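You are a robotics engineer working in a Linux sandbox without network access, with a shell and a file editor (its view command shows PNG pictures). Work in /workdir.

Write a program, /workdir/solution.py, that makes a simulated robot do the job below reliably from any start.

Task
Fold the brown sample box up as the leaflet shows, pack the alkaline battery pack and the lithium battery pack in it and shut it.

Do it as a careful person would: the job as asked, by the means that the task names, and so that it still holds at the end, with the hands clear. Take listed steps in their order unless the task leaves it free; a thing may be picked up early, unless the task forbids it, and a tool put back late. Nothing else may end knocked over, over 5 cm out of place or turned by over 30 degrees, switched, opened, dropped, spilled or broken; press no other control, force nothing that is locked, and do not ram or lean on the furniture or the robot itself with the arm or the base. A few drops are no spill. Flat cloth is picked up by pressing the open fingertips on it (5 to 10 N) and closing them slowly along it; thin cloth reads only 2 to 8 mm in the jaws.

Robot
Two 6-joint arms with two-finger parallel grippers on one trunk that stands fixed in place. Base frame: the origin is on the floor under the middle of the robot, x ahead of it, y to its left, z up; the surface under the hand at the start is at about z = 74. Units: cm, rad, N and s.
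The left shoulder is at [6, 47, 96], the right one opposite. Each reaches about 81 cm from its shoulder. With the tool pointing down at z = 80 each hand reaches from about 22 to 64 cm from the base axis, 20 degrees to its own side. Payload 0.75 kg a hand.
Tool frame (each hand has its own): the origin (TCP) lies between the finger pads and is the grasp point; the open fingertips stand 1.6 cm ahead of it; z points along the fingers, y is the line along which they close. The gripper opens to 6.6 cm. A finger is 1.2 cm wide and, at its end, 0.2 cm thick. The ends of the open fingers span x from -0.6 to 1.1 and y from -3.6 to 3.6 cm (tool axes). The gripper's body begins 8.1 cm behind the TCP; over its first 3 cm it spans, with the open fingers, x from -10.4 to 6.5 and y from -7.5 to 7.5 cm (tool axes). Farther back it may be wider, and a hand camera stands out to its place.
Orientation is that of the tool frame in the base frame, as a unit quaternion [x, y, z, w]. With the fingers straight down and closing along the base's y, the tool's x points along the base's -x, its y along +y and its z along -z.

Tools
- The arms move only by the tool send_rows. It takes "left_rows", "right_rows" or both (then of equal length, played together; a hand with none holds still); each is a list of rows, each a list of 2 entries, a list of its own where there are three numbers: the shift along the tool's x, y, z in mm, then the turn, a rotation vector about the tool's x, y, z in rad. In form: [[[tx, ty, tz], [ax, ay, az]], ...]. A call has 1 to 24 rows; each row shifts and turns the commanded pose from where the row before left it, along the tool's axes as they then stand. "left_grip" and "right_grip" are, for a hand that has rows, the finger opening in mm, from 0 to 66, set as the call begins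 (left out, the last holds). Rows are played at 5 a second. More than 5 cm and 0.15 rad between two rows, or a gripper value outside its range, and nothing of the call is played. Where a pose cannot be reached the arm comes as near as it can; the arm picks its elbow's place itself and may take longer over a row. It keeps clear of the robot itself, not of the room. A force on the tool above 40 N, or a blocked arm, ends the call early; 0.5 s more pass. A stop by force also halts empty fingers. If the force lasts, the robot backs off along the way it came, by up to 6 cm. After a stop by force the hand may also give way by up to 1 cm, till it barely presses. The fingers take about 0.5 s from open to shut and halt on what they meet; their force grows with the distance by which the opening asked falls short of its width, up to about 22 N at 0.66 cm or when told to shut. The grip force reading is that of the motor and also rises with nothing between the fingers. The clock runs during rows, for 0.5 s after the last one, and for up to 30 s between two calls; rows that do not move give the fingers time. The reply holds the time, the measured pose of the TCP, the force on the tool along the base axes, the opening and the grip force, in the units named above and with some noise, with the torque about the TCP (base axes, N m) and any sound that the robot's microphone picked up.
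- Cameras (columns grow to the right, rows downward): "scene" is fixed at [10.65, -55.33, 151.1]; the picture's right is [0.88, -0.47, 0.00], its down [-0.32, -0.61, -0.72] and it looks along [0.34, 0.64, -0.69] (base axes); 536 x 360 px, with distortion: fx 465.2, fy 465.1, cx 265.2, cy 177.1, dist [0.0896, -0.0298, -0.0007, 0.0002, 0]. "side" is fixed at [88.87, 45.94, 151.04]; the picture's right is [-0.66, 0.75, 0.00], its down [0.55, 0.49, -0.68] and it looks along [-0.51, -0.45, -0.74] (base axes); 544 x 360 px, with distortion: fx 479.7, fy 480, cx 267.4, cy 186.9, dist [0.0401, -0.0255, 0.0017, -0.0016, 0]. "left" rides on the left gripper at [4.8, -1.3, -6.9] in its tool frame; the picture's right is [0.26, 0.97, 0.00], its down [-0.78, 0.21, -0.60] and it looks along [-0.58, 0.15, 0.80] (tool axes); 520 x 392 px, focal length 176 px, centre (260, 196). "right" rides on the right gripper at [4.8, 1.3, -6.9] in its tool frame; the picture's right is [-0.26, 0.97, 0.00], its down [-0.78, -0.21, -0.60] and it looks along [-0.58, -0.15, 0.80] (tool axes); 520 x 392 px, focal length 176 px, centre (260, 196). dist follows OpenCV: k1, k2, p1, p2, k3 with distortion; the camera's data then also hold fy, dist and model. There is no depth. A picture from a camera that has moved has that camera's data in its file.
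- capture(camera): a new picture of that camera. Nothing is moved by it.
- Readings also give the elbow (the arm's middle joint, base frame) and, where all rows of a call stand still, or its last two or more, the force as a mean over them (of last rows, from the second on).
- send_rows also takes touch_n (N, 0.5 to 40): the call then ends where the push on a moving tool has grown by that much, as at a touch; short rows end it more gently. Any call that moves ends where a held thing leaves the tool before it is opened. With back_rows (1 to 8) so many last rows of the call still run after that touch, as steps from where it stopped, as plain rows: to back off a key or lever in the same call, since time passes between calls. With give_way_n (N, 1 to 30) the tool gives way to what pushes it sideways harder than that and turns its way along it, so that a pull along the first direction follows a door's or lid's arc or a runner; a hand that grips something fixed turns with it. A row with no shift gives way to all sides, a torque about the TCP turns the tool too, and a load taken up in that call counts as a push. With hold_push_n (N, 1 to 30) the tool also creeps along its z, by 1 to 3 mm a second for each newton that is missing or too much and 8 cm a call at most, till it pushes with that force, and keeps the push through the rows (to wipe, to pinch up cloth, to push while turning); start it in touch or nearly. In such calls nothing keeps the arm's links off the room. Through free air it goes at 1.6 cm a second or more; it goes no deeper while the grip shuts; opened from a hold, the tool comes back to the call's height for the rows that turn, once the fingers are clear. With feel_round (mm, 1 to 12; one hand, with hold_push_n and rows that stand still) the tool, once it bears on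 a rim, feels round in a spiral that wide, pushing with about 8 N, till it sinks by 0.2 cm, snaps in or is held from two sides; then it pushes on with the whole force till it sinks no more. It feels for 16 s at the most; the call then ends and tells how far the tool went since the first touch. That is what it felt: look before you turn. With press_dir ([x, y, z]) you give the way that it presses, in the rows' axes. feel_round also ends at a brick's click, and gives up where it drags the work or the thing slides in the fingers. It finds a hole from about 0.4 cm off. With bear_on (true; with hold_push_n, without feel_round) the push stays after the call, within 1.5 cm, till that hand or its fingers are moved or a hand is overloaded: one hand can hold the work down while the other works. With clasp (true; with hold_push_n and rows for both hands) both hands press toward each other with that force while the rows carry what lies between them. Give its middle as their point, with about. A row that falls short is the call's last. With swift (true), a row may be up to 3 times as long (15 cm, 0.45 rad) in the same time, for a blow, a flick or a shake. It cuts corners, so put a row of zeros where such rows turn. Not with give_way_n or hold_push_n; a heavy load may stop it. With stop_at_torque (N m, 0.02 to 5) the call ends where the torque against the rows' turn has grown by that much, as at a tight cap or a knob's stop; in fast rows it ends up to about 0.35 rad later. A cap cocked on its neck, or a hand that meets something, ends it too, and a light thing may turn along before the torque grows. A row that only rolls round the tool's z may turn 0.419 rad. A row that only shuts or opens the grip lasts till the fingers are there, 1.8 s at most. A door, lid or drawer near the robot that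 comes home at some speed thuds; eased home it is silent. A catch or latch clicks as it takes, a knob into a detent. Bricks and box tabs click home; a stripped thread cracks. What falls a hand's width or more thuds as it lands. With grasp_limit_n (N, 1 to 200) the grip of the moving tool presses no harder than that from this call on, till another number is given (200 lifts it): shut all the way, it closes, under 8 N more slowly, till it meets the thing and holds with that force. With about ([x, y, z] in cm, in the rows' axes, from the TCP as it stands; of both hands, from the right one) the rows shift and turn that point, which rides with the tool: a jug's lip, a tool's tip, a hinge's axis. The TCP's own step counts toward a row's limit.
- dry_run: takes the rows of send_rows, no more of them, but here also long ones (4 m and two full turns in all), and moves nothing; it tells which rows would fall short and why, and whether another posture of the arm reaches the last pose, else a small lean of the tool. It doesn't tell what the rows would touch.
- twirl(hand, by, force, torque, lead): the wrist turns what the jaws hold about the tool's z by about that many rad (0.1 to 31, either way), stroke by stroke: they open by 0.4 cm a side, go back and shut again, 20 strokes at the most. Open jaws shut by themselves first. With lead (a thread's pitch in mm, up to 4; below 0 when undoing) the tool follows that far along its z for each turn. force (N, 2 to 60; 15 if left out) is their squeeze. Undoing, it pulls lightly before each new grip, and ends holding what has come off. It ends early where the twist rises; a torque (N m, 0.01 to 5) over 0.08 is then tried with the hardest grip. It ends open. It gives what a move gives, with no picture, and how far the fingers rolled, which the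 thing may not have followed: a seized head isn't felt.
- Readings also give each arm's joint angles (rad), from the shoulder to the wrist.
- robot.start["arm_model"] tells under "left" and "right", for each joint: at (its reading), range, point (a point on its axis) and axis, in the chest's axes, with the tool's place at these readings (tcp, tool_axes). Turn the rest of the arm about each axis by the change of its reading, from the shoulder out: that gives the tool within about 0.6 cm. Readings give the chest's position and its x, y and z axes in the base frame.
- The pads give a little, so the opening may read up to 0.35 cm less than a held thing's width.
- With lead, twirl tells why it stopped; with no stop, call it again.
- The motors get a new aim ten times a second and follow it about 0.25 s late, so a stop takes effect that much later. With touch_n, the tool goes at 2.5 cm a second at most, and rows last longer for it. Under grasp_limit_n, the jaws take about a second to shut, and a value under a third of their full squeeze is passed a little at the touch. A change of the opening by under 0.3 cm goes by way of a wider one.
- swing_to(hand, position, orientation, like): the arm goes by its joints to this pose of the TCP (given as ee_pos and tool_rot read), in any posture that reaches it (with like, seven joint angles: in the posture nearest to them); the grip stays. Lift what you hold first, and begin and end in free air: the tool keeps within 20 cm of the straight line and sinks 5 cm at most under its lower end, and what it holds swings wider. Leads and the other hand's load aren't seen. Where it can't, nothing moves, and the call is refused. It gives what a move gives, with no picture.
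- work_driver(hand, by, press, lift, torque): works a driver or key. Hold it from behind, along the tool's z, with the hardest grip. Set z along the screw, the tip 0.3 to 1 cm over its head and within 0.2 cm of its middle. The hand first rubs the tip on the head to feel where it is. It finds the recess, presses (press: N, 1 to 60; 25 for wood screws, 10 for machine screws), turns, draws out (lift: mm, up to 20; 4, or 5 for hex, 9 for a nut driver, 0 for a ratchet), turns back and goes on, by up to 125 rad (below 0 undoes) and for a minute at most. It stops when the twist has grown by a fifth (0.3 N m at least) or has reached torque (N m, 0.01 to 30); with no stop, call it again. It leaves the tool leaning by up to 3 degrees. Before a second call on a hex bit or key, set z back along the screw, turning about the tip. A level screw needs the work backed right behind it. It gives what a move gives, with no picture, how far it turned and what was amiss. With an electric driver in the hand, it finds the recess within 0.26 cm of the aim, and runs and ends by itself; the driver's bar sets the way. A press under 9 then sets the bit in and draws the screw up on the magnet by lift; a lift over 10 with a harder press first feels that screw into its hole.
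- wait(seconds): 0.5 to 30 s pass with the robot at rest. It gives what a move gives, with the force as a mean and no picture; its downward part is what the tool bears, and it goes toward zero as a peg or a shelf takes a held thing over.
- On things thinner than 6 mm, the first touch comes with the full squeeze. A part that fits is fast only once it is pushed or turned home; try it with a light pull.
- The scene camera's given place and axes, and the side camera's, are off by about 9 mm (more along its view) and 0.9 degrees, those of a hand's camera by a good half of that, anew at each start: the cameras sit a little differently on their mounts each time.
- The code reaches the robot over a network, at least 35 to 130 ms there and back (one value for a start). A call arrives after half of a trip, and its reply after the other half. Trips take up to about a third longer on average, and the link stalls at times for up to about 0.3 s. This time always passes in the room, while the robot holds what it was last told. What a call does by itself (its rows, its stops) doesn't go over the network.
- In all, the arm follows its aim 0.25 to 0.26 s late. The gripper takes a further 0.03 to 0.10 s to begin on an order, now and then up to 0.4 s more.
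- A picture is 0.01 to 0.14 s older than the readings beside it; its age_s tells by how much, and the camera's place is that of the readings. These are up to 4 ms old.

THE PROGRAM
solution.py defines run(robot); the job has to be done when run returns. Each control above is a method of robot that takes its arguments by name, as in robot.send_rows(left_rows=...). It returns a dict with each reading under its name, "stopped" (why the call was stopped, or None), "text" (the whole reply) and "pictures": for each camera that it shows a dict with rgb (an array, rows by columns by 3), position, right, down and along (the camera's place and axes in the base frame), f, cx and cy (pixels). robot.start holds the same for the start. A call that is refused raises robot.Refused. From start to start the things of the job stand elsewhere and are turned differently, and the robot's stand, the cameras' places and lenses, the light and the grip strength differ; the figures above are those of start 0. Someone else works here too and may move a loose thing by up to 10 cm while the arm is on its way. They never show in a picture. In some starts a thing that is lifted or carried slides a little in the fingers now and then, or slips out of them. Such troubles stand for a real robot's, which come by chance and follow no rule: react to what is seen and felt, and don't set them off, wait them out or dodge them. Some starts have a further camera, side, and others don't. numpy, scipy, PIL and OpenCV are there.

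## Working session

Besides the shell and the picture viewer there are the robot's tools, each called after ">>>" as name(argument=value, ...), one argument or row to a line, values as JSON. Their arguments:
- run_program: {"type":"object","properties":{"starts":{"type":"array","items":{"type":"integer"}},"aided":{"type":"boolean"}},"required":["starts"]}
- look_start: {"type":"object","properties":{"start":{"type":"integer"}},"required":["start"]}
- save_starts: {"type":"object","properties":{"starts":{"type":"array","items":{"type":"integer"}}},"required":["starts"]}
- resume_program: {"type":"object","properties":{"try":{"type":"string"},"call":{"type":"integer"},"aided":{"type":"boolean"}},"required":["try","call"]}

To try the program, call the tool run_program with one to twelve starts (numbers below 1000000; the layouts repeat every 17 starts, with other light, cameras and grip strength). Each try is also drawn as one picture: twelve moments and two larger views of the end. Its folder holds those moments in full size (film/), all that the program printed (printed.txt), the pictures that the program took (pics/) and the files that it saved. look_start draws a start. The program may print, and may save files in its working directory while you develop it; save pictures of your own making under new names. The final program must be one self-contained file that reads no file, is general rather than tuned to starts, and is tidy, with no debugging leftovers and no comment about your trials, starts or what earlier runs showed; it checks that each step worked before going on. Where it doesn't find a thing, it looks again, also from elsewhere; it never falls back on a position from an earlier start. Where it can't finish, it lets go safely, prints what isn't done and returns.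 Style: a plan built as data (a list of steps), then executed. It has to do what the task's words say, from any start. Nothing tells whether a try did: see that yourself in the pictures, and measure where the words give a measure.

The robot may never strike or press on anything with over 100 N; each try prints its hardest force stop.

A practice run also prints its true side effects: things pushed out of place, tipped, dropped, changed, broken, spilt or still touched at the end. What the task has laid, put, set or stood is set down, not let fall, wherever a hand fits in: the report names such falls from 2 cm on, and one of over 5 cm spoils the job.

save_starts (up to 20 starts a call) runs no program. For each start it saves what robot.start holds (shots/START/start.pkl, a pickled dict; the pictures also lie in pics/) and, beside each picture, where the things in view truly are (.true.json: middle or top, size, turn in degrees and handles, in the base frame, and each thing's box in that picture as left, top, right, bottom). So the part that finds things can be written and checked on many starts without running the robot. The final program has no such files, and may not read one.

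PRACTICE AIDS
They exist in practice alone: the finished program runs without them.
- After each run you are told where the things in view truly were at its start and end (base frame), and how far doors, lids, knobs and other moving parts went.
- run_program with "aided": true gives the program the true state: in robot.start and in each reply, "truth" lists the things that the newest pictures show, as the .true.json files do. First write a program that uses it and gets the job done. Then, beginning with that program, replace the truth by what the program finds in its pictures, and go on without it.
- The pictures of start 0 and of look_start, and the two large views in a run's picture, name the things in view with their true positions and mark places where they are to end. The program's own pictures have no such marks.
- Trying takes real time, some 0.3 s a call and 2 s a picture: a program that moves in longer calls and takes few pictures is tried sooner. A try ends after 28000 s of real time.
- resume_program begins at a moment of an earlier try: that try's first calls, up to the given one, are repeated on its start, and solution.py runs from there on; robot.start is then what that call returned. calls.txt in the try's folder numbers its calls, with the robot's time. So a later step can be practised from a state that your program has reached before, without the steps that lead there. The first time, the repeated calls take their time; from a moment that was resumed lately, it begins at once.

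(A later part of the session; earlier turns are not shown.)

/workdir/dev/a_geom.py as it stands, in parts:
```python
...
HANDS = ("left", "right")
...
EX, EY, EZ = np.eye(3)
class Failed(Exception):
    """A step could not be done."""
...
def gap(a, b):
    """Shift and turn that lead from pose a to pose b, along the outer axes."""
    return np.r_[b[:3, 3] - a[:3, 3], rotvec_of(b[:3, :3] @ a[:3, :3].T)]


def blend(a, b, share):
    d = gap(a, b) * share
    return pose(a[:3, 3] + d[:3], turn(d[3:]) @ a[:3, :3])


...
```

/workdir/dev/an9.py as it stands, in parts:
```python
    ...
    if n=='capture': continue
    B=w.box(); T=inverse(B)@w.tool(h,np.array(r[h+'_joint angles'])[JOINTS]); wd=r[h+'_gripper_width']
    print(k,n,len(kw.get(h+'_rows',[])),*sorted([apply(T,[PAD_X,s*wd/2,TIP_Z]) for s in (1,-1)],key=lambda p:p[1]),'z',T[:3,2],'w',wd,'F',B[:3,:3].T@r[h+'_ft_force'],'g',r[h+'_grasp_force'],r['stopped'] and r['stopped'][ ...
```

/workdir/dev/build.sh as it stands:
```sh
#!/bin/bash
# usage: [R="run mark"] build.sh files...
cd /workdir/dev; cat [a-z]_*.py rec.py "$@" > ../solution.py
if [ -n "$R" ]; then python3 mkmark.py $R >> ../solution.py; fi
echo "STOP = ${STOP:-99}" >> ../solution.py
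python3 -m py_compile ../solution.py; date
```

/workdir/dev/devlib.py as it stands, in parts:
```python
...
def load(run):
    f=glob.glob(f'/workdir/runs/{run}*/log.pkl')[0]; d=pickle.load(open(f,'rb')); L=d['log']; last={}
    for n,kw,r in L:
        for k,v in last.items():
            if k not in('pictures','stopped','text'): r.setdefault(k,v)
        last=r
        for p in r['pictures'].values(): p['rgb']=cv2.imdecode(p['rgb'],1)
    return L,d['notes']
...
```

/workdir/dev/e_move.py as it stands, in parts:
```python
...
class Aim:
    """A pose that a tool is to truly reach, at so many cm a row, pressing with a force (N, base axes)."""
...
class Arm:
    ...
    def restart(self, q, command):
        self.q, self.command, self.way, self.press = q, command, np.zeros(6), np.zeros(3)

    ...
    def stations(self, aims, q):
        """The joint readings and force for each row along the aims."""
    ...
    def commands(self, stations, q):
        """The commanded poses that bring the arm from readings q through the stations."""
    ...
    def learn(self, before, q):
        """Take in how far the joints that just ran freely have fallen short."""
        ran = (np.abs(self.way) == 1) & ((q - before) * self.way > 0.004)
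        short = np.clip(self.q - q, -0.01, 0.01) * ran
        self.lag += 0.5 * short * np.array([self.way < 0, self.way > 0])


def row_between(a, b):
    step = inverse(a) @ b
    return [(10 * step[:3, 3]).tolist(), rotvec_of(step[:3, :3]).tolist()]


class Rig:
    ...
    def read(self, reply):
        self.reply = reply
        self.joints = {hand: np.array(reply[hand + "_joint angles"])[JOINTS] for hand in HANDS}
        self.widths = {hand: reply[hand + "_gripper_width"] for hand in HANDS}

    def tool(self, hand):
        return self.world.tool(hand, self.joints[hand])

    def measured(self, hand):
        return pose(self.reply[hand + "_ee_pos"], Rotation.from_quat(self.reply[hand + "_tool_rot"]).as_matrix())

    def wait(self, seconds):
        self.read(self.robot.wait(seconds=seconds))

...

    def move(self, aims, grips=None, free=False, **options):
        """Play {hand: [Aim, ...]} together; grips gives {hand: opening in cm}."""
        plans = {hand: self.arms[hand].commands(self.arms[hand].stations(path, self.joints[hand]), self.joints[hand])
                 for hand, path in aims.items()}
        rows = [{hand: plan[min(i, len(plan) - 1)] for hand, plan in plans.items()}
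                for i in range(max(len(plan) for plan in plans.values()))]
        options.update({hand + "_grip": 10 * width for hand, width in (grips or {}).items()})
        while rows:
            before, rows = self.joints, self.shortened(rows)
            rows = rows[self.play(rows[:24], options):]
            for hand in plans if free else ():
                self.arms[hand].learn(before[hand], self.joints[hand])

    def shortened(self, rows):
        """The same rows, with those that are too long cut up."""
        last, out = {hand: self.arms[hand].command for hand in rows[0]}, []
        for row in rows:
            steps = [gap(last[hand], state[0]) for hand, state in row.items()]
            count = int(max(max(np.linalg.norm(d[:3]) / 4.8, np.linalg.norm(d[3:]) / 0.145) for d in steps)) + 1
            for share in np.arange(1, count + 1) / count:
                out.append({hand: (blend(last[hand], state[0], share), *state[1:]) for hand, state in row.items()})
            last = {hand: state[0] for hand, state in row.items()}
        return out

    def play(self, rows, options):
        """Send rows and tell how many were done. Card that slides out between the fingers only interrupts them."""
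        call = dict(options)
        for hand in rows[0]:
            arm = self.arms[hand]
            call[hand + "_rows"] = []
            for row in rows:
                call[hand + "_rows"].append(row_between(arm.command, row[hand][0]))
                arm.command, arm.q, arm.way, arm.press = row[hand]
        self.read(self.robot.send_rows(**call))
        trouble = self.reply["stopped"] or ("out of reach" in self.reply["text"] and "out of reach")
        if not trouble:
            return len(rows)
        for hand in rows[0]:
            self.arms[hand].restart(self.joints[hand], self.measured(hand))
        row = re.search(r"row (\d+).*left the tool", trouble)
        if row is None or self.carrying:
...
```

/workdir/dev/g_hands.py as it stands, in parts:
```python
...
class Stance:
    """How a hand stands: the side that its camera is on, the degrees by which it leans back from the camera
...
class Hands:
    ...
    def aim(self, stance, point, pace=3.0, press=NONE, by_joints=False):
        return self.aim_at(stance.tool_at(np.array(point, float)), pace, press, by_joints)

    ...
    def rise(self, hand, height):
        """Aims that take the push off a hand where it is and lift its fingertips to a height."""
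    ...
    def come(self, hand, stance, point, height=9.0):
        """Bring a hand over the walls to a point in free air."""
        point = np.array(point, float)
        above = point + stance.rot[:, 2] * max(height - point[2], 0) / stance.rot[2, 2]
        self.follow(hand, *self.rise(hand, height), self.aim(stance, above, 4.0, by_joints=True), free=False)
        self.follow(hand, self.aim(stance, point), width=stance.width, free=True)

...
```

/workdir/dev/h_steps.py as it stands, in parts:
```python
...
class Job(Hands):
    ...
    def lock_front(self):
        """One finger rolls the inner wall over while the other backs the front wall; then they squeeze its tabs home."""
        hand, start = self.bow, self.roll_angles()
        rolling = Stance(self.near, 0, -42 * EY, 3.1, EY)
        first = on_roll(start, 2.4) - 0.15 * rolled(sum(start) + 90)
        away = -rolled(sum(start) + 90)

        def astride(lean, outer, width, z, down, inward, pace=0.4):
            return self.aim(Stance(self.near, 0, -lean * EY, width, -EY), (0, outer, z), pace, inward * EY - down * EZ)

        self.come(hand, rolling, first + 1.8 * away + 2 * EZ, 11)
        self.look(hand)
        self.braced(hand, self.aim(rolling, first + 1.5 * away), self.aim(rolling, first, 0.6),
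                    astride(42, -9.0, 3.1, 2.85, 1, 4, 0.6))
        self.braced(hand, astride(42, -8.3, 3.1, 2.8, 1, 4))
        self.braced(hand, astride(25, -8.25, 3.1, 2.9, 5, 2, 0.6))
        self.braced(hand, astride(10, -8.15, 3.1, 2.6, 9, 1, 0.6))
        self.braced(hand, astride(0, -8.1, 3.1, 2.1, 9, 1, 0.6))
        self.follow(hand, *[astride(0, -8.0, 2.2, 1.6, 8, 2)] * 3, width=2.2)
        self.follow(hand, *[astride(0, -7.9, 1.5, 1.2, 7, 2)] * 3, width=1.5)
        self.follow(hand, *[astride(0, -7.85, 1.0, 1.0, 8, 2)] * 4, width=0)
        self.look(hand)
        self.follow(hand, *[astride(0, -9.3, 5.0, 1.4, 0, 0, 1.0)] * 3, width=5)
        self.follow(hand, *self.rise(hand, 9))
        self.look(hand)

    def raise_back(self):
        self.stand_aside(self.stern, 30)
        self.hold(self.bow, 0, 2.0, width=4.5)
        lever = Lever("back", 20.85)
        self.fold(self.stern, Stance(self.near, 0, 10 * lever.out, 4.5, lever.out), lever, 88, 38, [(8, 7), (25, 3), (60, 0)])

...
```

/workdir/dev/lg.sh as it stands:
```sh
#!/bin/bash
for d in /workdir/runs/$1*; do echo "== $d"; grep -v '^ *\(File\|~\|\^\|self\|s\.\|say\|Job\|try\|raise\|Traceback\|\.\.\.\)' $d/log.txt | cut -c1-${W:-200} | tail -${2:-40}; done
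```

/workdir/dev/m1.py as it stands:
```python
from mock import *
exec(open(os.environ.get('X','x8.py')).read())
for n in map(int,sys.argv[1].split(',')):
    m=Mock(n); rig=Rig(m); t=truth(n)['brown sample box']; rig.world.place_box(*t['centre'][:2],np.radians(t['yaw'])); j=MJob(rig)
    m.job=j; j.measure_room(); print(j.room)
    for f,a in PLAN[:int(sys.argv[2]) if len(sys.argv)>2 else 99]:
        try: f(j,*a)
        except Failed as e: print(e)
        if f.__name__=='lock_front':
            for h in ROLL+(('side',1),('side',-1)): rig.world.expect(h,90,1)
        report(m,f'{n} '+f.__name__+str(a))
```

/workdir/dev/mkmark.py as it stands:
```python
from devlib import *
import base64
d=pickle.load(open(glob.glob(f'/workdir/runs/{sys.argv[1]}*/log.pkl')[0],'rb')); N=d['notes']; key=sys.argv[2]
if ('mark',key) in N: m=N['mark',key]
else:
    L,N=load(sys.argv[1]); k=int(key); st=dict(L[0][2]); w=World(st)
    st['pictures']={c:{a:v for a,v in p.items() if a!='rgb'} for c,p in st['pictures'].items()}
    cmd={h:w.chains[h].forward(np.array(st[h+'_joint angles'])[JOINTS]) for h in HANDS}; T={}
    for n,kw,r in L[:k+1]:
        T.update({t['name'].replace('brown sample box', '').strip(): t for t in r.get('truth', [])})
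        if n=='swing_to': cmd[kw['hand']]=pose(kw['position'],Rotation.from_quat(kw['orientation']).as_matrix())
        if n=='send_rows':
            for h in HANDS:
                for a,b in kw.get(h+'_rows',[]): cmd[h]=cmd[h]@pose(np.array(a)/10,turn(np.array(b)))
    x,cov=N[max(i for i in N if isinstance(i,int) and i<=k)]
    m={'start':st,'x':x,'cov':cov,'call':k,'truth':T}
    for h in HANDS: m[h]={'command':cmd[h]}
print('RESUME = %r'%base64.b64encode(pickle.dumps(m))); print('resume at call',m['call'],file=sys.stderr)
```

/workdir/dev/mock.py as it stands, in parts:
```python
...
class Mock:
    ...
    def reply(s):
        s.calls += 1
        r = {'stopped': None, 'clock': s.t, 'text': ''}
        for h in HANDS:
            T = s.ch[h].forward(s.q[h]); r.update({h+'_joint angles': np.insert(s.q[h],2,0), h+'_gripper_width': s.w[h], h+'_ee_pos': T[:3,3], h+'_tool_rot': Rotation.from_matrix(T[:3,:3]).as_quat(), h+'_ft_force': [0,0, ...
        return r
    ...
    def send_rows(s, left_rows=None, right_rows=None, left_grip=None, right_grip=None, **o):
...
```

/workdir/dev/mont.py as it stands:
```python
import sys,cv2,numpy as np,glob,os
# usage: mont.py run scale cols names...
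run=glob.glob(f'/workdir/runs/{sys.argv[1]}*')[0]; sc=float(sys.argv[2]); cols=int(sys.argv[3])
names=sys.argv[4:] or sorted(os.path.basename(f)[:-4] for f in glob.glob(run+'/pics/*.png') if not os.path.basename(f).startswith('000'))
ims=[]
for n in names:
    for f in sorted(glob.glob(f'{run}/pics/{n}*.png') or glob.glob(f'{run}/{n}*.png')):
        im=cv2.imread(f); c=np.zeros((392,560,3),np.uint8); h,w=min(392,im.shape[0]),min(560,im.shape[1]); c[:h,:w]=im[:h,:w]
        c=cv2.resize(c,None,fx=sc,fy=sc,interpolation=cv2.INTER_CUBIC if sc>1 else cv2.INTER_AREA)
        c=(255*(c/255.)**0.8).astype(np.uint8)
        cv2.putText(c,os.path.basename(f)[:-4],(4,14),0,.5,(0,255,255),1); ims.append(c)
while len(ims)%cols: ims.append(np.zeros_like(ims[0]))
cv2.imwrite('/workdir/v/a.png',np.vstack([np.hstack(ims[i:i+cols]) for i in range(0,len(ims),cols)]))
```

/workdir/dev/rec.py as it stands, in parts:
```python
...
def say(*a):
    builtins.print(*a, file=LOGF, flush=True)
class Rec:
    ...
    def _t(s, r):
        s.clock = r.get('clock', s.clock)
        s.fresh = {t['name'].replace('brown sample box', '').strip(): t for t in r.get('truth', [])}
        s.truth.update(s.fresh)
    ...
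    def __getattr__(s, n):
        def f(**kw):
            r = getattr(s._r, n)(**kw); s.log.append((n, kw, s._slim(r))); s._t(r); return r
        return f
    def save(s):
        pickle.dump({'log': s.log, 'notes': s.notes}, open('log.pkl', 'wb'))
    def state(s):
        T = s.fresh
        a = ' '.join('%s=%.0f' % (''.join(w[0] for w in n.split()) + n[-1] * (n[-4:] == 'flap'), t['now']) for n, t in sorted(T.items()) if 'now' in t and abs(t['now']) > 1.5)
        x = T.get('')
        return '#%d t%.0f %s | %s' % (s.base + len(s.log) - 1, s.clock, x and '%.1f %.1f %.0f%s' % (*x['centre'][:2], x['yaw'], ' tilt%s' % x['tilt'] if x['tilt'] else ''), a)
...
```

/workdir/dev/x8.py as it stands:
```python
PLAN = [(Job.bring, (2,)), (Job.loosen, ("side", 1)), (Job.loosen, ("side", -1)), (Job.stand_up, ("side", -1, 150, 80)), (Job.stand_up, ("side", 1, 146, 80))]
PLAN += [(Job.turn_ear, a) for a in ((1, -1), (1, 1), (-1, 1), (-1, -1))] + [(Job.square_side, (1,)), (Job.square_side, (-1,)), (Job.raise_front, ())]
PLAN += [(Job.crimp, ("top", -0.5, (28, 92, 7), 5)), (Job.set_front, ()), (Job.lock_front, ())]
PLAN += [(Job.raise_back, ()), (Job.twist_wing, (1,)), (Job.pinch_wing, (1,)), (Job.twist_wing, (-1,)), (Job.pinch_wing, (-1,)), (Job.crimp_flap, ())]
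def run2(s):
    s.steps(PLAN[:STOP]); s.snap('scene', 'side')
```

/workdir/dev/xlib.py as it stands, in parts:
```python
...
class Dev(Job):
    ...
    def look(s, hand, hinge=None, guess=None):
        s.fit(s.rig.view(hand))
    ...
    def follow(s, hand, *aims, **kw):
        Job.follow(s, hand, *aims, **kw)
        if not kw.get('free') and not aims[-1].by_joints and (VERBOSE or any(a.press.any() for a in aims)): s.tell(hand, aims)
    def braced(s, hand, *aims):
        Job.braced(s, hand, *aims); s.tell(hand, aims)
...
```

```bash
cd /workdir/dev; W=150 ./lg.sh 035 400 | grep -v '^   look' | sed 's/ [34][0-9]\.[0-9] -\?[0-9]*\.[0-9] -\?1[78][0-9]//' | awk '/STEP 12/{f=1} f||/MARK|Fail/'
```

```text
MARK 4 #63 t136 | lbe=-32 lfe=-32 ls=89 rs=22
MARK 5 #78 t176 | lbe=-32 lfe=-32 ls=89 rbe=-21 rfe=-21 rs=88
MARK 6 #89 t209 | lbe=-32 lfe=-32 ls=89 rbe=-21 rfe=91 rs=77
MARK 7 #104 t246 | lbe=-32 lfe=-32 ls=89 rbe=88 rfe=91 rs=78
MARK 8 #116 t279 | lbe=98 lfe=-32 ls=79 rbe=88 rfe=91 rs=78
MARK 9 #132 t317 | lbe=98 lfe=95 ls=74 rbe=88 rfe=91 rs=78
MARK 10 #141 t339 | lbe=98 lfe=95 ls=74 rbe=88 rfe=91 rs=88
MARK 11 #149 t360 | lbe=98 lfe=95 ls=89 rbe=88 rfe=91 rs=88
MARK 12 #174 t410 | fw=46 lbe=98 lfe=95 ls=89 rbe=88 rfe=91 rs=88
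STEP 12 crimp ('top', -0.5, (28, 92, 7), 5)
  r -0.0 5.5 0.7 e -0.0 -0.0 -0.2 F 3 1 19 #178 t418 | fw=46 lbe=98 lfe=95 ls=89 rbe=88 rfe=91 rs=88
  l 0.0 -10.4 2.9 e -0.1 -0.1 -0.0 F 6 -5 4 #182 t423 | fw=46 lbe=98 lfe=95 ls=89 rbe=88 rfe=91 rs=88
  l 0.0 -10.4 2.9 e -0.1 0.0 -0.0 F 5 -7 8 #183 t424 | fw=45 iw=4 lbe=98 lfe=95 ls=89 rbe=88 rfe=91 rs=88 wt=12
  l -0.0 -10.9 2.1 e 0.0 0.0 -0.0 F 8 -12 10 #184 t427 | fw=27 iw=5 lbe=98 lfe=95 ls=89 rbe=88 rfe=91 rs=88 wt=94
  l 0.0 -11.0 2.1 e 0.1 0.0 -0.1 F -9 8 -4 #186 t435 | fw=24 lbe=98 lfe=95 ls=89 rbe=88 rfe=91 rs=88 wt=56
  l 0.0 -12.0 8.0 e 0.0 0.2 -0.2 F -8 8 -5 #187 t438 | fw=36 lbe=98 lfe=95 ls=89 rbe=88 rfe=91 rs=88 wt=55
MARK 13 #188 t438 | fw=36 lbe=98 lfe=95 ls=89 rbe=88 rfe=91 rs=88 wt=55
STEP 13 set_front ()
  l 0.0 -9.0 2.0 e 0.1 0.1 0.0 F -2 2 4 #192 t443 | fw=36 lbe=98 lfe=95 ls=89 rbe=88 rfe=91 rs=88 wt=55
  l 0.0 -8.0 2.0 e 0.1 0.7 0.4 F 4 -7 3 #193 t445 | fw=41 lbe=98 lfe=95 ls=89 rbe=88 rfe=91 rs=88 wt=55
  l 0.0 -5.1 3.9 e 0.1 0.3 0.0 F 8 -14 2 #194 t448 | fw=91 lbe=98 lfe=95 ls=89 rbe=88 rfe=91 rs=88 wt=55
  l 0.0 -9.9 6.6 e 0.3 0.1 -0.4 F 1 1 -7 #196 t457 | fw=52 lbe=98 lfe=95 ls=89 rbe=88 rfe=91 rs=88 wt=55
MARK 14 #197 t457 | fw=52 lbe=98 lfe=95 ls=89 rbe=88 rfe=91 rs=88 wt=55
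STEP 14 lock_front ()
  l 0.0 -7.8 3.9 e -0.1 0.3 0.3 F 5 -6 6 #201 t465 | fw=69 iw=3 lbe=98 lfe=95 ls=89 rbe=88 rfe=91 rs=88 wt=78
  l -0.0 -7.1 3.8 e -0.1 0.2 0.1 F 4 -8 7 #202 t466 | fw=79 iw=3 lbe=98 lfe=95 ls=89 rbe=88 rfe=91 rs=88 wt=75
  l -0.0 -6.8 3.6 e -0.1 -0.0 -0.2 F 6 -7 7 #203 t468 | fw=82 iw=6 lbe=98 lfe=95 ls=89 rbe=88 rfe=91 rs=88 wt=93
  l -0.0 -6.6 2.9 e -0.2 -0.0 0.4 F 7 -12 17 #204 t469 | fw=86 iw=14 lbe=98 lfe=99 ls=92 rbe=88 rfe=96 rs=92 wt=96
  l -0.0 -6.5 2.1 e -0.2 0.1 0.5 F 2 -7 8 #205 t470 | fw=87 iw=35 lbe=98 lfe=93 ls=92 rbe=88 rfe=90 rs=90 wt=93
  l -0.0 -6.9 1.6 e 0.1 0.1 -0.5 F -3 8 1 #207 t474 tilt1 | fw=88 iw=61 lbe=98 lfe=89 ls=90 rbe=88 rfe=90 rs=90 wt=96
  l -0.0 -7.1 1.2 e 0.0 0.2 0.2 F -4 5 -6 #208 t475 tilt2 | bw=2 fw=88 iw=87 lbe=98 lfe=89 ls=89 rbe=88 rfe=89 rs=88 wt=79
  l -0.0 -7.3 1.0 e -0.1 0.2 0.1 F -3 3 3 #209 t477 tilt1 | fw=90 iw=108 lbe=98 lfe=90 ls=89 rbe=88 rfe=90 rs=88 wt=73
  l 0.0 -6.8 1.4 e -0.4 0.4 0.9 F 9 -10 2 #211 t479 | fw=90 iw=107 lbe=98 lfe=90 ls=89 rbe=88 rfe=90 rs=88 wt=70
  l -0.4 -6.5 9.1 e -0.3 0.1 0.7 F -0 -1 -6 #212 t481 | fw=90 iw=107 lbe=98 lfe=90 ls=89 rbe=88 rfe=90 rs=88 wt=70
MARK 15 #213 t481 | fw=90 iw=107 lbe=98 lfe=90 ls=89 rbe=88 rfe=90 rs=88 wt=70
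STEP 15 raise_back ()
  l -0.0 2.0 0.6 e -0.2 -0.1 -0.0 F -2 3 13 #219 t494 | fw=90 iw=107 lbe=98 lfe=90 ls=89 rbe=88 rfe=90 rs=88 wt=70
  r 0.0 27.1 0.4 e -0.5 -0.9 1.5 F 6 3 4 #223 t501 | fw=90 iw=107 lbe=98 lfe=90 ls=89 rbe=88 rfe=90 rs=88 wt=70
  r 0.0 26.3 0.4 e -0.6 -1.7 1.8 F 7 4 4 #224 t503 | fw=90 iw=107 lbe=98 lfe=90 ls=89 rbe=88 rfe=90 rs=88 wt=70
  r 0.0 6.2 21.2 e -0.1 -0.0 2.6 F 10 9 -4 #225 t508 | fw=90 iw=106 lbe=98 lfe=90 ls=89 rbe=88 rfe=90 rs=88 wt=70
  r -0.0 25.5 14.1 e -0.4 -0.1 1.7 F 1 -0 -5 #227 t516 | fw=89 iw=106 lbe=98 lfe=90 ls=89 rbe=88 rfe=89 rs=88 wt=70
  r -0.0 27.1 0.4 e -0.2 -0.8 1.3 F -1 2 4 #232 t521 | fw=89 iw=106 lbe=98 lfe=90 ls=89 rbe=88 rfe=89 rs=88 wt=70
  r -0.0 26.3 0.4 e -0.5 -1.7 1.6 F 7 4 4 #233 t522 | fw=89 iw=106 lbe=98 lfe=90 ls=89 rbe=88 rfe=89 rs=88 wt=70
  r -0.0 4.3 21.3 e 0.0 -0.1 2.6 F 10 10 -4 #234 t527 | fw=89 iw=105 lbe=98 lfe=90 ls=89 rbe=88 rfe=89 rs=88 wt=70
  r -0.0 25.2 14.6 e -0.4 -0.1 1.8 F 1 -0 -6 #236 t535 | fw=89 iw=105 lbe=98 lfe=90 ls=89 rbe=88 rfe=89 rs=88 wt=71
  r 0.0 27.1 0.4 e -0.3 -1.0 1.0 F 7 4 3 #241 t540 | fw=89 iw=105 lbe=98 lfe=89 ls=89 rbe=88 rfe=89 rs=88 wt=71
  r -0.0 26.3 0.4 e -0.1 -1.7 1.4 F 8 5 2 #242 t541 | fw=89 iw=104 lbe=98 lfe=89 ls=89 rbe=88 rfe=89 rs=88 wt=71
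  r -0.0 2.5 21.1 e -0.0 -0.1 2.1 F 11 12 -5 #243 t546 | fw=52 iw=62 lbe=98 lfe=89 ls=89 rbe=88 rfe=88 rs=88 wt=55
  r 0.0 24.8 15.2 e -0.5 -0.0 2.0 F 1 -1 -6 #245 t554 | fw=52 iw=62 lbe=98 lfe=89 ls=89 rbe=88 rfe=88 rs=88 wt=55
  r 0.0 27.1 0.4 e -0.4 -1.0 1.0 F 3 2 3 #250 t559 | fw=52 iw=62 lbe=98 lfe=89 ls=89 rbe=88 rfe=88 rs=88 wt=55
  r 0.0 26.3 0.4 e -0.1 -1.7 1.2 F 8 3 2 #251 t560 | fw=52 iw=62 lbe=98 lfe=89 ls=89 rbe=88 rfe=88 rs=88 wt=55
  r -0.0 2.5 21.2 e 0.0 -0.2 2.0 F 10 12 -5 #252 t565 | fw=52 iw=62 lbe=98 lfe=89 ls=89 rbe=88 rfe=88 rs=88 wt=55
  r -0.0 24.8 15.2 e -0.3 0.1 2.0 F 0 -1 -6 #254 t573 | fw=52 iw=62 lbe=98 lfe=89 ls=89 rbe=88 rfe=88 rs=88 wt=55
<run_path>.Failed: the back does not stay up
```

```bash
cd /workdir/dev; cat an9.py; python3 an9.py 035 left 155 166; cat > t2.py <<'E'
from devlib import *
L,N=load(sys.argv[1]); h=sys.argv[2]
for i in range(int(sys.argv[3]),int(sys.argv[4])):
    n,kw,r=L[i]
    if n!='capture': print(i,n,[k for k in kw],np.degrees(np.array(r[h+'_joint angles'])).round(1),r['text'][:int(sys.argv[5]) if len(sys.argv)>5 else 0].replace('\n',' '))
E
python3 t2.py 035 right 174 182 150
```

```text
from devlib import *
L,N=load(sys.argv[1]); w=World(L[0][2] if 'arm_model' in L[0][2] else None); h=sys.argv[2]
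a,b=int(sys.argv[3]),int(sys.argv[4]) if len(sys.argv)>4 else len(L)
for k in range(a,b):
    n,kw,r=L[k]
    ks=[i for i in N if isinstance(i,int) and i<=k]
    if ks: w.x=N[max(ks)][0]
    if n=='capture': continue
    B=w.box(); T=inverse(B)@w.tool(h,np.array(r[h+'_joint angles'])[JOINTS]); wd=r[h+'_gripper_width']
    print(k,n,len(kw.get(h+'_rows',[])),*sorted([apply(T,[PAD_X,s*wd/2,TIP_Z]) for s in (1,-1)],key=lambda p:p[1]),'z',T[:3,2],'w',wd,'F',B[:3,:3].T@r[h+'_ft_force'],'g',r[h+'_grasp_force'],r['stopped'] and r['stopped'][:30], [l for l in r['text'].split('\n') if 'ound' in l or 'lick' in l])
155 send_rows 9 [-0.07 -8.67  3.17] [-0.13 -6.36  5.28] z [-0.    0.67 -0.74] w 3.13 F [ 4.81 -6.23  6.3 ] g 0.6 None []
156 send_rows 2 [-0.11 -8.15  2.92] [-0.09 -5.81  5.04] z [-0.    0.67 -0.74] w 3.16 F [ 4.02 -7.58  7.3 ] g 1.9 None []
157 send_rows 6 [-0.1  -8.27  2.72] [-0.13 -5.43  4.05] z [-0.    0.42 -0.91] w 3.13 F [ 5.77 -6.79  6.6 ] g 1.2 None []
158 send_rows 5 [-0.18 -8.15  2.97] [-0.2  -5.11  3.51] z [-0.    0.18 -0.98] w 3.09 F [  7.11 -12.39  17.39] g 0.0 None []
159 send_rows 3 [-0.21 -7.97  2.55] [-0.26 -4.84  2.58] z [-0.    0.01 -1.  ] w 3.13 F [ 2.33 -7.37  7.9 ] g 0.8 None []
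160 send_rows 5 [ 0.27 -7.76  1.11] [ 0.29 -5.45  1.12] z [-0.  0. -1.] w 2.31 F [ 0.83 -1.16  0.2 ] g 2.5 stopped in row 5 (left hand):  []
161 send_rows 1 [ 0.14 -7.92  1.06] [ 0.16 -5.64  1.07] z [ 0.  0. -1.] w 2.28 F [-3.01  7.61  1.  ] g 6.4 None []
162 send_rows 4 [ 0.04 -7.79  1.36] [ 0.04 -6.12  1.37] z [-0.    0.01 -1.  ] w 1.67 F [-4.27  5.29 -6.1 ] g 10.9 None []
163 send_rows 5 [-0.08 -7.55  1.12] [-0.08 -6.73  1.12] z [-0.    0.01 -1.  ] w 0.82 F [-2.91  3.    3.3 ] g 28.8 None []
165 send_rows 5 [-0.41 -8.95  2.23] [-0.46 -3.92  2.3 ] z [-0.01  0.01 -1.  ] w 5.03 F [  8.63 -10.49   2.39] g 0.2 None []
174 send_rows ['right_rows'] [ 23.2  12.5   0.  113.3  19.   51.2  10.4] clock: 498.0 left_ee_pos: [36.99, 0.04, 75.71] left_tool_rot: [0.726, -0.656, 0.141, 0.152] left_ft_force: [2.1, -2.7, 14.5] left_ft_torque: [-0.19, -
175 send_rows ['right_grip', 'right_rows'] [ 24.6  18.4   0.  115.   20.6  43.8   9. ] clock: 499.2 left_ee_pos: [36.98, 0.04, 75.71] left_tool_rot: [0.726, -0.656, 0.141, 0.152] left_ft_force: [2.1, -1.8, 15.5] left_ft_torque: [-0.17, -
177 send_rows ['right_rows'] [ 25.3  26.1   0.  114.6  23.7  36.9   6. ] clock: 501.4 left_ee_pos: [36.98, 0.05, 75.71] left_tool_rot: [0.725, -0.657, 0.141, 0.152] left_ft_force: [2.1, -2.8, 15.4] left_ft_torque: [-0.19, -
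178 send_rows ['right_rows', 'left_rows'] [ 27.3  26.3   0.  113.7  24.2  36.5   7.5] clock: 503.0 left_ee_pos: [36.98, 0.05, 75.72] left_tool_rot: [0.725, -0.657, 0.138, 0.153] left_ft_force: [-2.8, 3.8, 14.1] left_ft_torque: [-0.24, -
179 send_rows ['right_rows', 'left_rows'] [47.7 26.6  0.  65.7 12.  80.2 42.6] clock: 507.6 left_ee_pos: [36.97, 0.08, 75.71] left_tool_rot: [0.723, -0.659, 0.139, 0.151] left_ft_force: [5.9, -7.1, 14.1] left_ft_torque: [-0.04, 0
180 wait ['seconds'] [47.7 26.8  0.  65.2 11.9 80.4 42.7] clock: 513.2 left_ee_pos: [36.97, 0.09, 75.71] left_tool_rot: [0.723, -0.66, 0.139, 0.151] left_ft_force: [4.6, -5.4, 13.5] left_mean force: [4.74, -6
181 send_rows ['right_rows', 'left_rows'] [ 26.5   9.7   0.  107.4  17.2  59.2  16.5] clock: 515.8 left_ee_pos: [36.97, 0.13, 75.72] left_tool_rot: [0.724, -0.659, 0.137, 0.151] left_ft_force: [-2.7, 2.0, 15.2] left_ft_torque: [-0.38, -
```

```bash
cd /workdir/dev; cat > t3.py <<'E'
from devlib import *
import re
L,N=load(sys.argv[1]); ks=set()
for i,(n,kw,r) in enumerate(L):
    ks|=set(r)
    for l in r.get('text','').split('\n'):
        if not re.match(r'(left|right)_|clock|chest|truth|pict',l) and l.strip() and 'camera' not in l: print(i,l[:200])
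print(ks)
E
python3 t3.py 035 | head -20; python3 mont.py 035 1.2 2 $(ls ../runs/035*/pics | grep left.png | tail -3 | head -2 | cut -c1-8)
```

```text
0 taken
1 left joints allow a turn about the tool's z of: [3.665, -2.443]
2 left joints allow a turn about the tool's z of: [4.887, -1.047]
3 left joints allow a turn about the tool's z of: [4.887, -1.047]
4 right joints allow a turn about the tool's z of: [1.047, -5.061]
5 right joints allow a turn about the tool's z of: [1.047, -5.061]
6 taken
7 right joints allow a turn about the tool's z of: [1.047, -4.887]
8 left joints allow a turn about the tool's z of: [1.92, -4.014]
9 left joints allow a turn about the tool's z of: [1.92, -4.014]
10 taken
11 left joints allow a turn about the tool's z of: [1.92, -4.014]
12 left joints allow a turn about the tool's z of: [1.92, -4.014]
12 right joints allow a turn about the tool's z of: [1.047, -4.887]
13 left joints allow a turn about the tool's z of: [1.92, -4.014]
13 right joints allow a turn about the tool's z of: [1.047, -4.887]
14 left joints allow a turn about the tool's z of: [1.92, -4.014]
14 right joints allow a turn about the tool's z of: [1.047, -4.887]
16 left joints allow a turn about the tool's z of: [1.92, -4.014]
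16 right joints allow a turn about the tool's z of: [1.047, -4.887]
```

View /workdir/v/a.png

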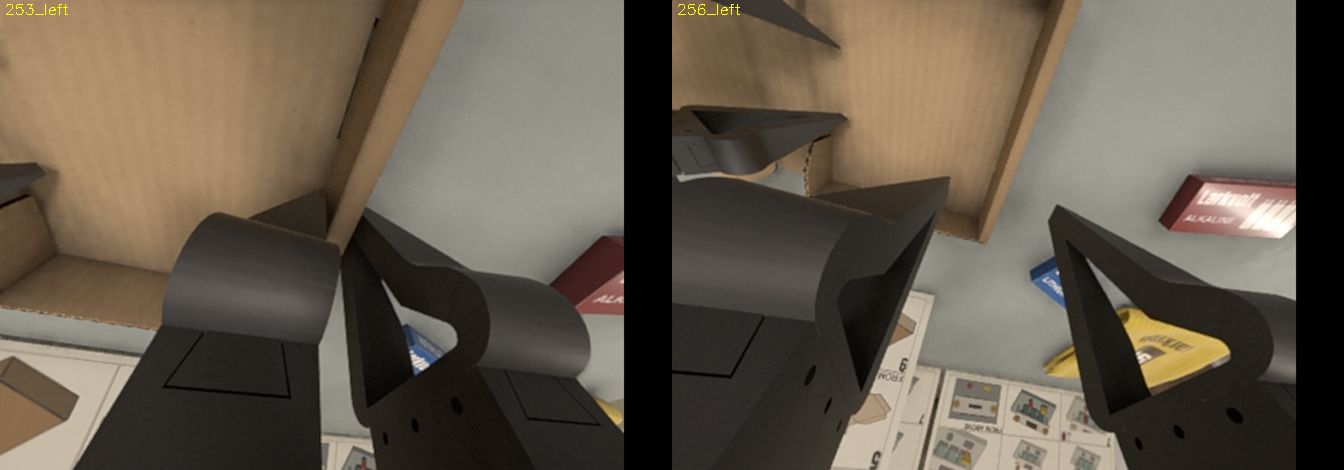

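```bash
cd /workdir/dev; python3 t3.py 035 | grep -v 'joints allow\|taken' | cut -c1-420
```

```text
160 stopped in row 5 (left hand): the held thing left the tool; the commanded pose is now the measured one
```

```bash
cd /workdir/dev; python3 - <<'E'
s=open('e_move.py').read()
a=s.index('    def move(self')
s=s[:a]+'''    def move(self, aims, grips=None, free=False, **options):
        """Play {hand: [Aim, ...]} together; grips gives {hand: opening in cm}."""
        plans = {hand: arm.commands(arm.stations(aims[hand], self.joints[hand]), self.joints[hand]) if hand in aims
                 else [(arm.command, arm.q, arm.way, arm.press)] for hand, arm in self.arms.items()}
        rows = [{hand: plan[min(i, len(plan) - 1)] for hand, plan in plans.items()}
                for i in range(max(len(plan) for plan in plans.values()))]
        options.update({hand + "_grip": 10 * width for hand, width in (grips or {}).items()})
        while rows:
            before, rows = self.joints, self.shortened(rows)
            hands = [hand for hand in HANDS if hand in aims or not np.allclose(rows[-1][hand][0], self.arms[hand].command)]
            rows = rows[self.play(hands, rows[:24], options):]
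            for hand in aims if free else ():
                self.arms[hand].learn(before[hand], self.joints[hand])

    def shortened(self, rows):
        """The same rows, with those that are too long cut up."""
        last, out = {hand: arm.command for hand, arm in self.arms.items()}, []
        for row in rows:
            steps = [gap(last[hand], state[0]) for hand, state in row.items()]
            count = int(max(max(np.linalg.norm(d[:3]) / 4.8, np.linalg.norm(d[3:]) / 0.145) for d in steps)) + 1
            for share in np.arange(1, count + 1) / count:
                out.append({hand: (blend(last[hand], state[0], share), *state[1:]) for hand, state in row.items()})
            last = {hand: state[0] for hand, state in row.items()}
        return out

    def play(self, hands, rows, options):
        """Send rows and tell how many were done. Card that slides out between the fingers only interrupts them."""
        call = dict(options)
        for hand in hands:
            arm = self.arms[hand]
            call[hand + "_rows"] = []
            for row in rows:
                call[hand + "_rows"].append(row_between(arm.command, row[hand][0]))
                arm.command, arm.q, arm.way, arm.press = row[hand]
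        self.read(self.robot.send_rows(**call))
        trouble = self.reply["stopped"] or ("out of reach" in self.reply["text"] and "out of reach")
        if not trouble:
            return len(rows)
        for hand in HANDS if self.reply["stopped"] else hands:
            self.arms[hand].restart(self.joints[hand], self.measured(hand))
        row = re.search(r"row (\\d+).*left the tool", trouble)
        if row is None or self.carrying:
            raise Failed(f"a move was stopped: {trouble}")
        return min(int(row[1]), len(rows)) - 1
'''
open('e_move.py','w').write(s)
s=open('h_steps.py').read()
a=s.index('        self.braced(hand, astride(0, -8.1, 3.1, 2.1, 9, 1, 0.6))'); b=s.index('    def raise_back(self):')
s=s[:a]+'''        self.braced(hand, astride(0, -8.1, 3.1, 1.9, 10, 1, 0.6))
        self.follow(hand, *[astride(0, -8.0, 2.2, 1.2, 8, 1)] * 3, width=2.2)
        self.follow(hand, *[astride(0, -7.9, 1.5, 0.9, 9, 1)] * 3, width=1.5)
        self.follow(hand, *[astride(0, -7.85, 1.0, 0.8, 10, 1)] * 4, width=0)
        self.rig.wait(3)
        self.follow(hand, *[Aim(self.rig.tool(hand), 1.0, -4 * EZ)] * 3, width=4)
        self.follow(hand, *self.rise(hand, 7))
        self.look(hand)

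    def press_roll(self):
        stance = Stance(EY, 15, width=5.0)
        self.come(self.bow, stance, (0, -7.2, 6), 7)
        self.look(self.bow)
        self.follow(self.bow, self.aim(stance, (0, -7.2, 4.2), 1.0), self.aim(stance, (0, -7.2, 3.95), 0.5, -17 * EZ))
        self.rig.wait(2)
        self.follow(self.bow, *self.rise(self.bow, 9))
        self.look(self.bow)

'''+s[b:]
open('h_steps.py','w').write(s)
s=open('x8.py').read().replace("(Job.lock_front, ())]","(Job.lock_front, ()), (Job.press_roll, ())]")
open('x8.py','w').write(s)
s=open('rec.py').read().replace("s._t(r); return r","s._t(r); s.heard(r); return r").replace("    def save(s):","""    def heard(s, r):
        for l in r.get('text', '').split('\\n'):
            if l.strip() and not re.match(r'(left|right)[_ ]|clock|chest|truth|pict|taken', l) and 'camera' not in l: say('  !!', len(s.log) - 1 + s.base, l[:110])
    def save(s):""")
open('rec.py','w').write(s)
E
python3 m1.py 6 | tail -9 | cut -c1-150; R="029 12" ./build.sh xlib.py x8.py
```

```text
6 set_front() t=415 
6 lock_front() t=438 hands:4.3 lbox:-1.4(f3-inner#158) rbox:1.1(f3-('ear', -1, 1)#150)
6 press_roll() t=449 hands:7.6 rbox:1.3(f3-('ear', -1, 1)#163)
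6 raise_back() t=479 hands:7.2 rbox:1.3(f3-('ear', -1, 1)#168)
6 twist_wing(1,) t=502 hands:13.7 lbox:0.8(f3-('side', -1)#180) rbox:-0.0(f3-flap#185)
6 pinch_wing(1,) t=517 hands:13.1 rbox:-1.4(f3-flap#192)
6 twist_wing(-1,) t=541 hands:12.8 lbox:0.8(f3-('side', 1)#195) rbox:0.2(f3-flap#200)
6 pinch_wing(-1,) t=555 hands:11.4 rbox:-1.1(f3-flap#207)
6 crimp_flap() t=573 hands:5.8 rbox:-2.0(f3-flap#217)
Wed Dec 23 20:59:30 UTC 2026resume at call 177
```

>>> resume_program(
  try="029_start6",
  call=177,
  aided=true,
)

```text
start 6: the program ran to its end; ended at 429 s after 9 calls; force stops 0; side effects: sample box is still touched; sample box roll is still touched; sample box inner is still touched; picture: runs/036_start6/film.png
truly, at the start (base frame, cm): brown sample box middle [43.4, -2.2, 74.1], turned -176.0 degrees; alkaline battery pack middle [34.4, 30.0, 74.9], turned 106.0 degrees; brown sample box inside top [43.4, -2.4, 74.3], turned -176.0 degrees; lithium battery pack middle [49.7, 22.7, 74.9], turned 64.0 degrees; brown sample box right side middle [33.4, -2.9, 74.1], turned to 0.0 degrees (shut 90.0, open 0.0); brown sample box right front ear middle [32.7, 6.6, 74.1], turned to 0.0 degrees (shut 90.0, open 0.0); brown sample box right back ear middle [34.1, -12.3, 74.1], turned to 0.0 degrees (shut 90.0, open 0.0); brown sample box front wall middle [42.7, 7.3, 74.1], turned to -0.0 degrees (shut 90.0, open 0.0); brown sample box back wall middle [44.1, -11.7, 74.1], turned to -0.0 degrees (shut 90.0, open 0.0); brown sample box wall top middle [42.6, 9.5, 74.1], turned to 0.0 degrees (shut 90.0, open 0.0); brown sample box inner wall middle [42.4, 11.6, 74.1], turned to 0.0 degrees (shut 90.0, open 0.0); brown sample box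 left side middle [53.4, -1.5, 74.1], turned to 0.0 degrees (shut 90.0, open 0.0); brown sample box right lid wing middle [35.7, -21.6, 74.1], turned to 0.0 degrees (shut 90.0, open 0.0); yellow t-shirt middle [61.5, 42.0, 75.1], its own corners (two of the hem, then the upper outer ends) [[73.5, 44.4, 75.3], [73.3, 37.8, 74.9], [64.7, 35.0, 74.9], [64.8, 49.2, 75.1]], the middle of its top edge [74.0, 42.2, 74.8], 27% lying open; brown sample box lid middle [44.8, -20.7, 74.1], turned to -0.0 degrees (shut 90.0, open 0.0); brown sample box left front ear middle [52.7, 8.1, 74.1], turned to 0.0 degrees (shut 90.0, open 0.0)
truly, at the end (base frame, cm): brown sample box middle [37.4, -0.6, 74.1], turned -178.0 degrees; alkaline battery pack middle [34.4, 30.0, 74.9], turned 106.0 degrees; brown sample box inside top [37.4, -0.8, 74.3], turned -178.0 degrees; lithium battery pack middle [49.7, 22.7, 74.9], turned 64.0 degrees; brown sample box inner wall middle [37.1, 10.8, 79.0], turned to 3.4 degrees (shut 90.0, open 0.0); brown sample box wall top middle [37.1, 9.7, 77.2], turned to 8.7 degrees (shut 90.0, open 0.0); brown sample box front wall middle [37.1, 8.3, 75.5], turned to 47.7 degrees (shut 90.0, open 0.0); brown sample box back wall middle [37.7, -10.1, 74.1], turned to 0.2 degrees (shut 90.0, open 0.0); brown sample box right back ear middle [31.7, -8.1, 75.9], turned to 90.6 degrees (shut 90.0, open 0.0); brown sample box left back ear middle [44.0, -7.9, 76.2], turned to 85.1 degrees (shut 90.0, open 0.0); brown sample box left front ear middle [43.3, 7.0, 76.3], turned to 88.0 degrees (shut 90.0, open 0.0); brown sample box right front ear middle [31.4, 6.4, 75.9], turned to 92.3 degrees (shut 90.0, open 0.0); brown sample box left side middle [45.8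, -0.3, 76.0], turned to 82.1 degrees (shut 90.0, open 0.0); brown sample box right side middle [29.4, -0.9, 76.0], turned to 92.2 degrees (shut 90.0, open 0.0); brown sample box lid middle [38.0, -19.1, 74.2], turned to -0.0 degrees (shut 90.0, open 0.0); brown sample box left lid wing middle [47.1, -19.1, 74.2], turned to 1.0 degrees (shut 90.0, open 0.0)
truly, parts that move: brown sample box right side turns from 90 (shut) to 0 (open) degrees: 0 at the start, 0 to 92.2 on the way, 92.2 at the end; brown sample box right front ear turns from 90 (shut) to 0 (open) degrees: 0 at the start, 0 to 92.3 on the way, 92.3 at the end; brown sample box right back ear turns from 90 (shut) to 0 (open) degrees: 0 at the start, 0 to 90.6 on the way, 90.6 at the end; brown sample box front wall turns from 90 (shut) to 0 (open) degrees: -0 at the start, -0 to 47.7 on the way, 47.7 at the end; brown sample box back wall turns from 90 (shut) to 0 (open) degrees: -0 at the start, -0 to 0.2 on the way, 0.2 at the end; brown sample box wall top turns from 90 (shut) to 0 (open) degrees: 0 at the start, 0 to 8.7 on the way, 8.7 at the end; brown sample box inner wall turns from 90 (shut) to 0 (open) degrees: 0 at the start, 0 to 3.4 on the way, 3.4 at the end; brown sample box left side turns from 90 (shut) to 0 (open) degrees: 0 at the start, 0 to 82.1 on the way, 82.1 at the end
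hand} hand cannot reach {np.round(aim.tool[:3, 3], 1)}")
<run_path>.Failed: the left hand cannot reach [37.7  9.1 77.2]
```

```bash
cd /workdir/dev; W=170 ./lg.sh 036 400 | grep -v '^   look' | sed 's/ [34][0-9]\.[0-9] -\?[0-9]*\.[0-9] -\?1[78][0-9]//' | awk '/STEP 14/{f=1} f||/MARK|Fail/' | awk '/STEP 16/{f=1} {if(f) gsub(/ (lbe|lfe|rbe|rfe|ls|rs)=[0-9]*/,""); print}'
```

```text
<run_path>.Failed: the left hand cannot reach [37.7  9.1 77.2]
```

```bash
cd /workdir/dev; sed -i 's/(28, 92, 7)/(18, 92, 7)/' x8.py; R="029 12" ./build.sh xlib.py x8.py
```

```text
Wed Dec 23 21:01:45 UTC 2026resume at call 177
```

>>> resume_program(
  try="029_start6",
  call=177,
  aided=true,
)

```text
start 6: the program ran to its end; ended at 588 s after 88 calls; force stops 0; side effects: sample box is still touched; picture: runs/037_start6/film.png
truly, at the start (base frame, cm): brown sample box middle [43.4, -2.2, 74.1], turned -176.0 degrees; alkaline battery pack middle [34.4, 30.0, 74.9], turned 106.0 degrees; brown sample box inside top [43.4, -2.4, 74.3], turned -176.0 degrees; lithium battery pack middle [49.7, 22.7, 74.9], turned 64.0 degrees; brown sample box right side middle [33.4, -2.9, 74.1], turned to 0.0 degrees (shut 90.0, open 0.0); brown sample box right front ear middle [32.7, 6.6, 74.1], turned to 0.0 degrees (shut 90.0, open 0.0); brown sample box right back ear middle [34.1, -12.3, 74.1], turned to 0.0 degrees (shut 90.0, open 0.0); brown sample box front wall middle [42.7, 7.3, 74.1], turned to -0.0 degrees (shut 90.0, open 0.0); brown sample box back wall middle [44.1, -11.7, 74.1], turned to -0.0 degrees (shut 90.0, open 0.0); brown sample box wall top middle [42.6, 9.5, 74.1], turned to 0.0 degrees (shut 90.0, open 0.0); brown sample box inner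 wall middle [42.4, 11.6, 74.1], turned to 0.0 degrees (shut 90.0, open 0.0); brown sample box left side middle [53.4, -1.5, 74.1], turned to 0.0 degrees (shut 90.0, open 0.0); brown sample box right lid wing middle [35.7, -21.6, 74.1], turned to 0.0 degrees (shut 90.0, open 0.0); yellow t-shirt middle [61.5, 42.0, 75.1], its own corners (two of the hem, then the upper outer ends) [[73.5, 44.4, 75.3], [73.3, 37.8, 74.9], [64.7, 35.0, 74.9], [64.8, 49.2, 75.1]], the middle of its top edge [74.0, 42.2, 74.8], 27% lying open; brown sample box lid middle [44.8, -20.7, 74.1], turned to -0.0 degrees (shut 90.0, open 0.0); brown sample box left front ear middle [52.7, 8.1, 74.1], turned to 0.0 degrees (shut 90.0, open 0.0)
truly, at the end (base frame, cm): brown sample box middle [36.9, 0.4, 74.1], turned -178.0 degrees; alkaline battery pack middle [34.4, 30.0, 74.9], turned 106.0 degrees; brown sample box inside top [36.9, 0.2, 74.3], turned -178.0 degrees; lithium battery pack middle [49.7, 22.7, 74.9], turned 64.0 degrees; brown sample box right side middle [28.8, 0.1, 76.0], turned to 91.9 degrees (shut 90.0, open 0.0); brown sample box back wall middle [37.2, -9.2, 74.1], turned to 0.1 degrees (shut 90.0, open 0.0); brown sample box left side middle [45.3, 0.6, 76.0], turned to 82.2 degrees (shut 90.0, open 0.0); brown sample box right back ear middle [31.1, -7.1, 75.9], turned to 90.4 degrees (shut 90.0, open 0.0); brown sample box left back ear middle [43.4, -7.0, 76.2], turned to 84.8 degrees (shut 90.0, open 0.0); brown sample box inner wall middle [36.7, 8.4, 78.1], turned to 62.0 degrees (shut 90.0, open 0.0); brown sample box front wall middle [36.6, 9.2, 75.6], turned to 51.1 degrees (shut 90.0, open 0.0); brown sample box right front ear middle [30.9, 7.5, 75.9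], turned to 89.4 degrees (shut 90.0, open 0.0); brown sample box left front ear middle [42.8, 8.0, 76.3], turned to 86.7 degrees (shut 90.0, open 0.0); brown sample box wall top middle [36.6, 10.2, 77.4], turned to 54.9 degrees (shut 90.0, open 0.0); brown sample box lid flap middle [37.7, -26.7, 74.2], turned to 0.9 degrees (shut 90.0, open 0.0); brown sample box lid middle [37.4, -18.2, 74.2], turned to -0.1 degrees (shut 90.0, open 0.0)
truly, parts that move: brown sample box right side turns from 90 (shut) to 0 (open) degrees: 0 at the start, 0 to 92.2 on the way, 91.9 at the end; brown sample box right front ear turns from 90 (shut) to 0 (open) degrees: 0 at the start, 0 to 92.3 on the way, 89.4 at the end; brown sample box right back ear turns from 90 (shut) to 0 (open) degrees: 0 at the start, 0 to 90.6 on the way, 90.4 at the end; brown sample box front wall turns from 90 (shut) to 0 (open) degrees: -0 at the start, -0 to 89.9 on the way, 51.1 at the end; brown sample box back wall turns from 90 (shut) to 0 (open) degrees: -0 at the start, -0 to 1.4 on the way, 0.1 at the end; brown sample box wall top turns from 90 (shut) to 0 (open) degrees: 0 at the start, 0 to 98.5 on the way, 54.9 at the end; brown sample box inner wall turns from 90 (shut) to 0 (open) degrees: 0 at the start, 0 to 109 on the way, 62 at the end; brown sample box left side turns from 90 (shut) to 0 (open) degrees: 0 at the start, 0 to 92.2 on the way, 82.2 at the end
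 line 978, in fold
    raise Failed(f"the {lever.hinge} does not stay up")
<run_path>.Failed: the back does not stay up
```

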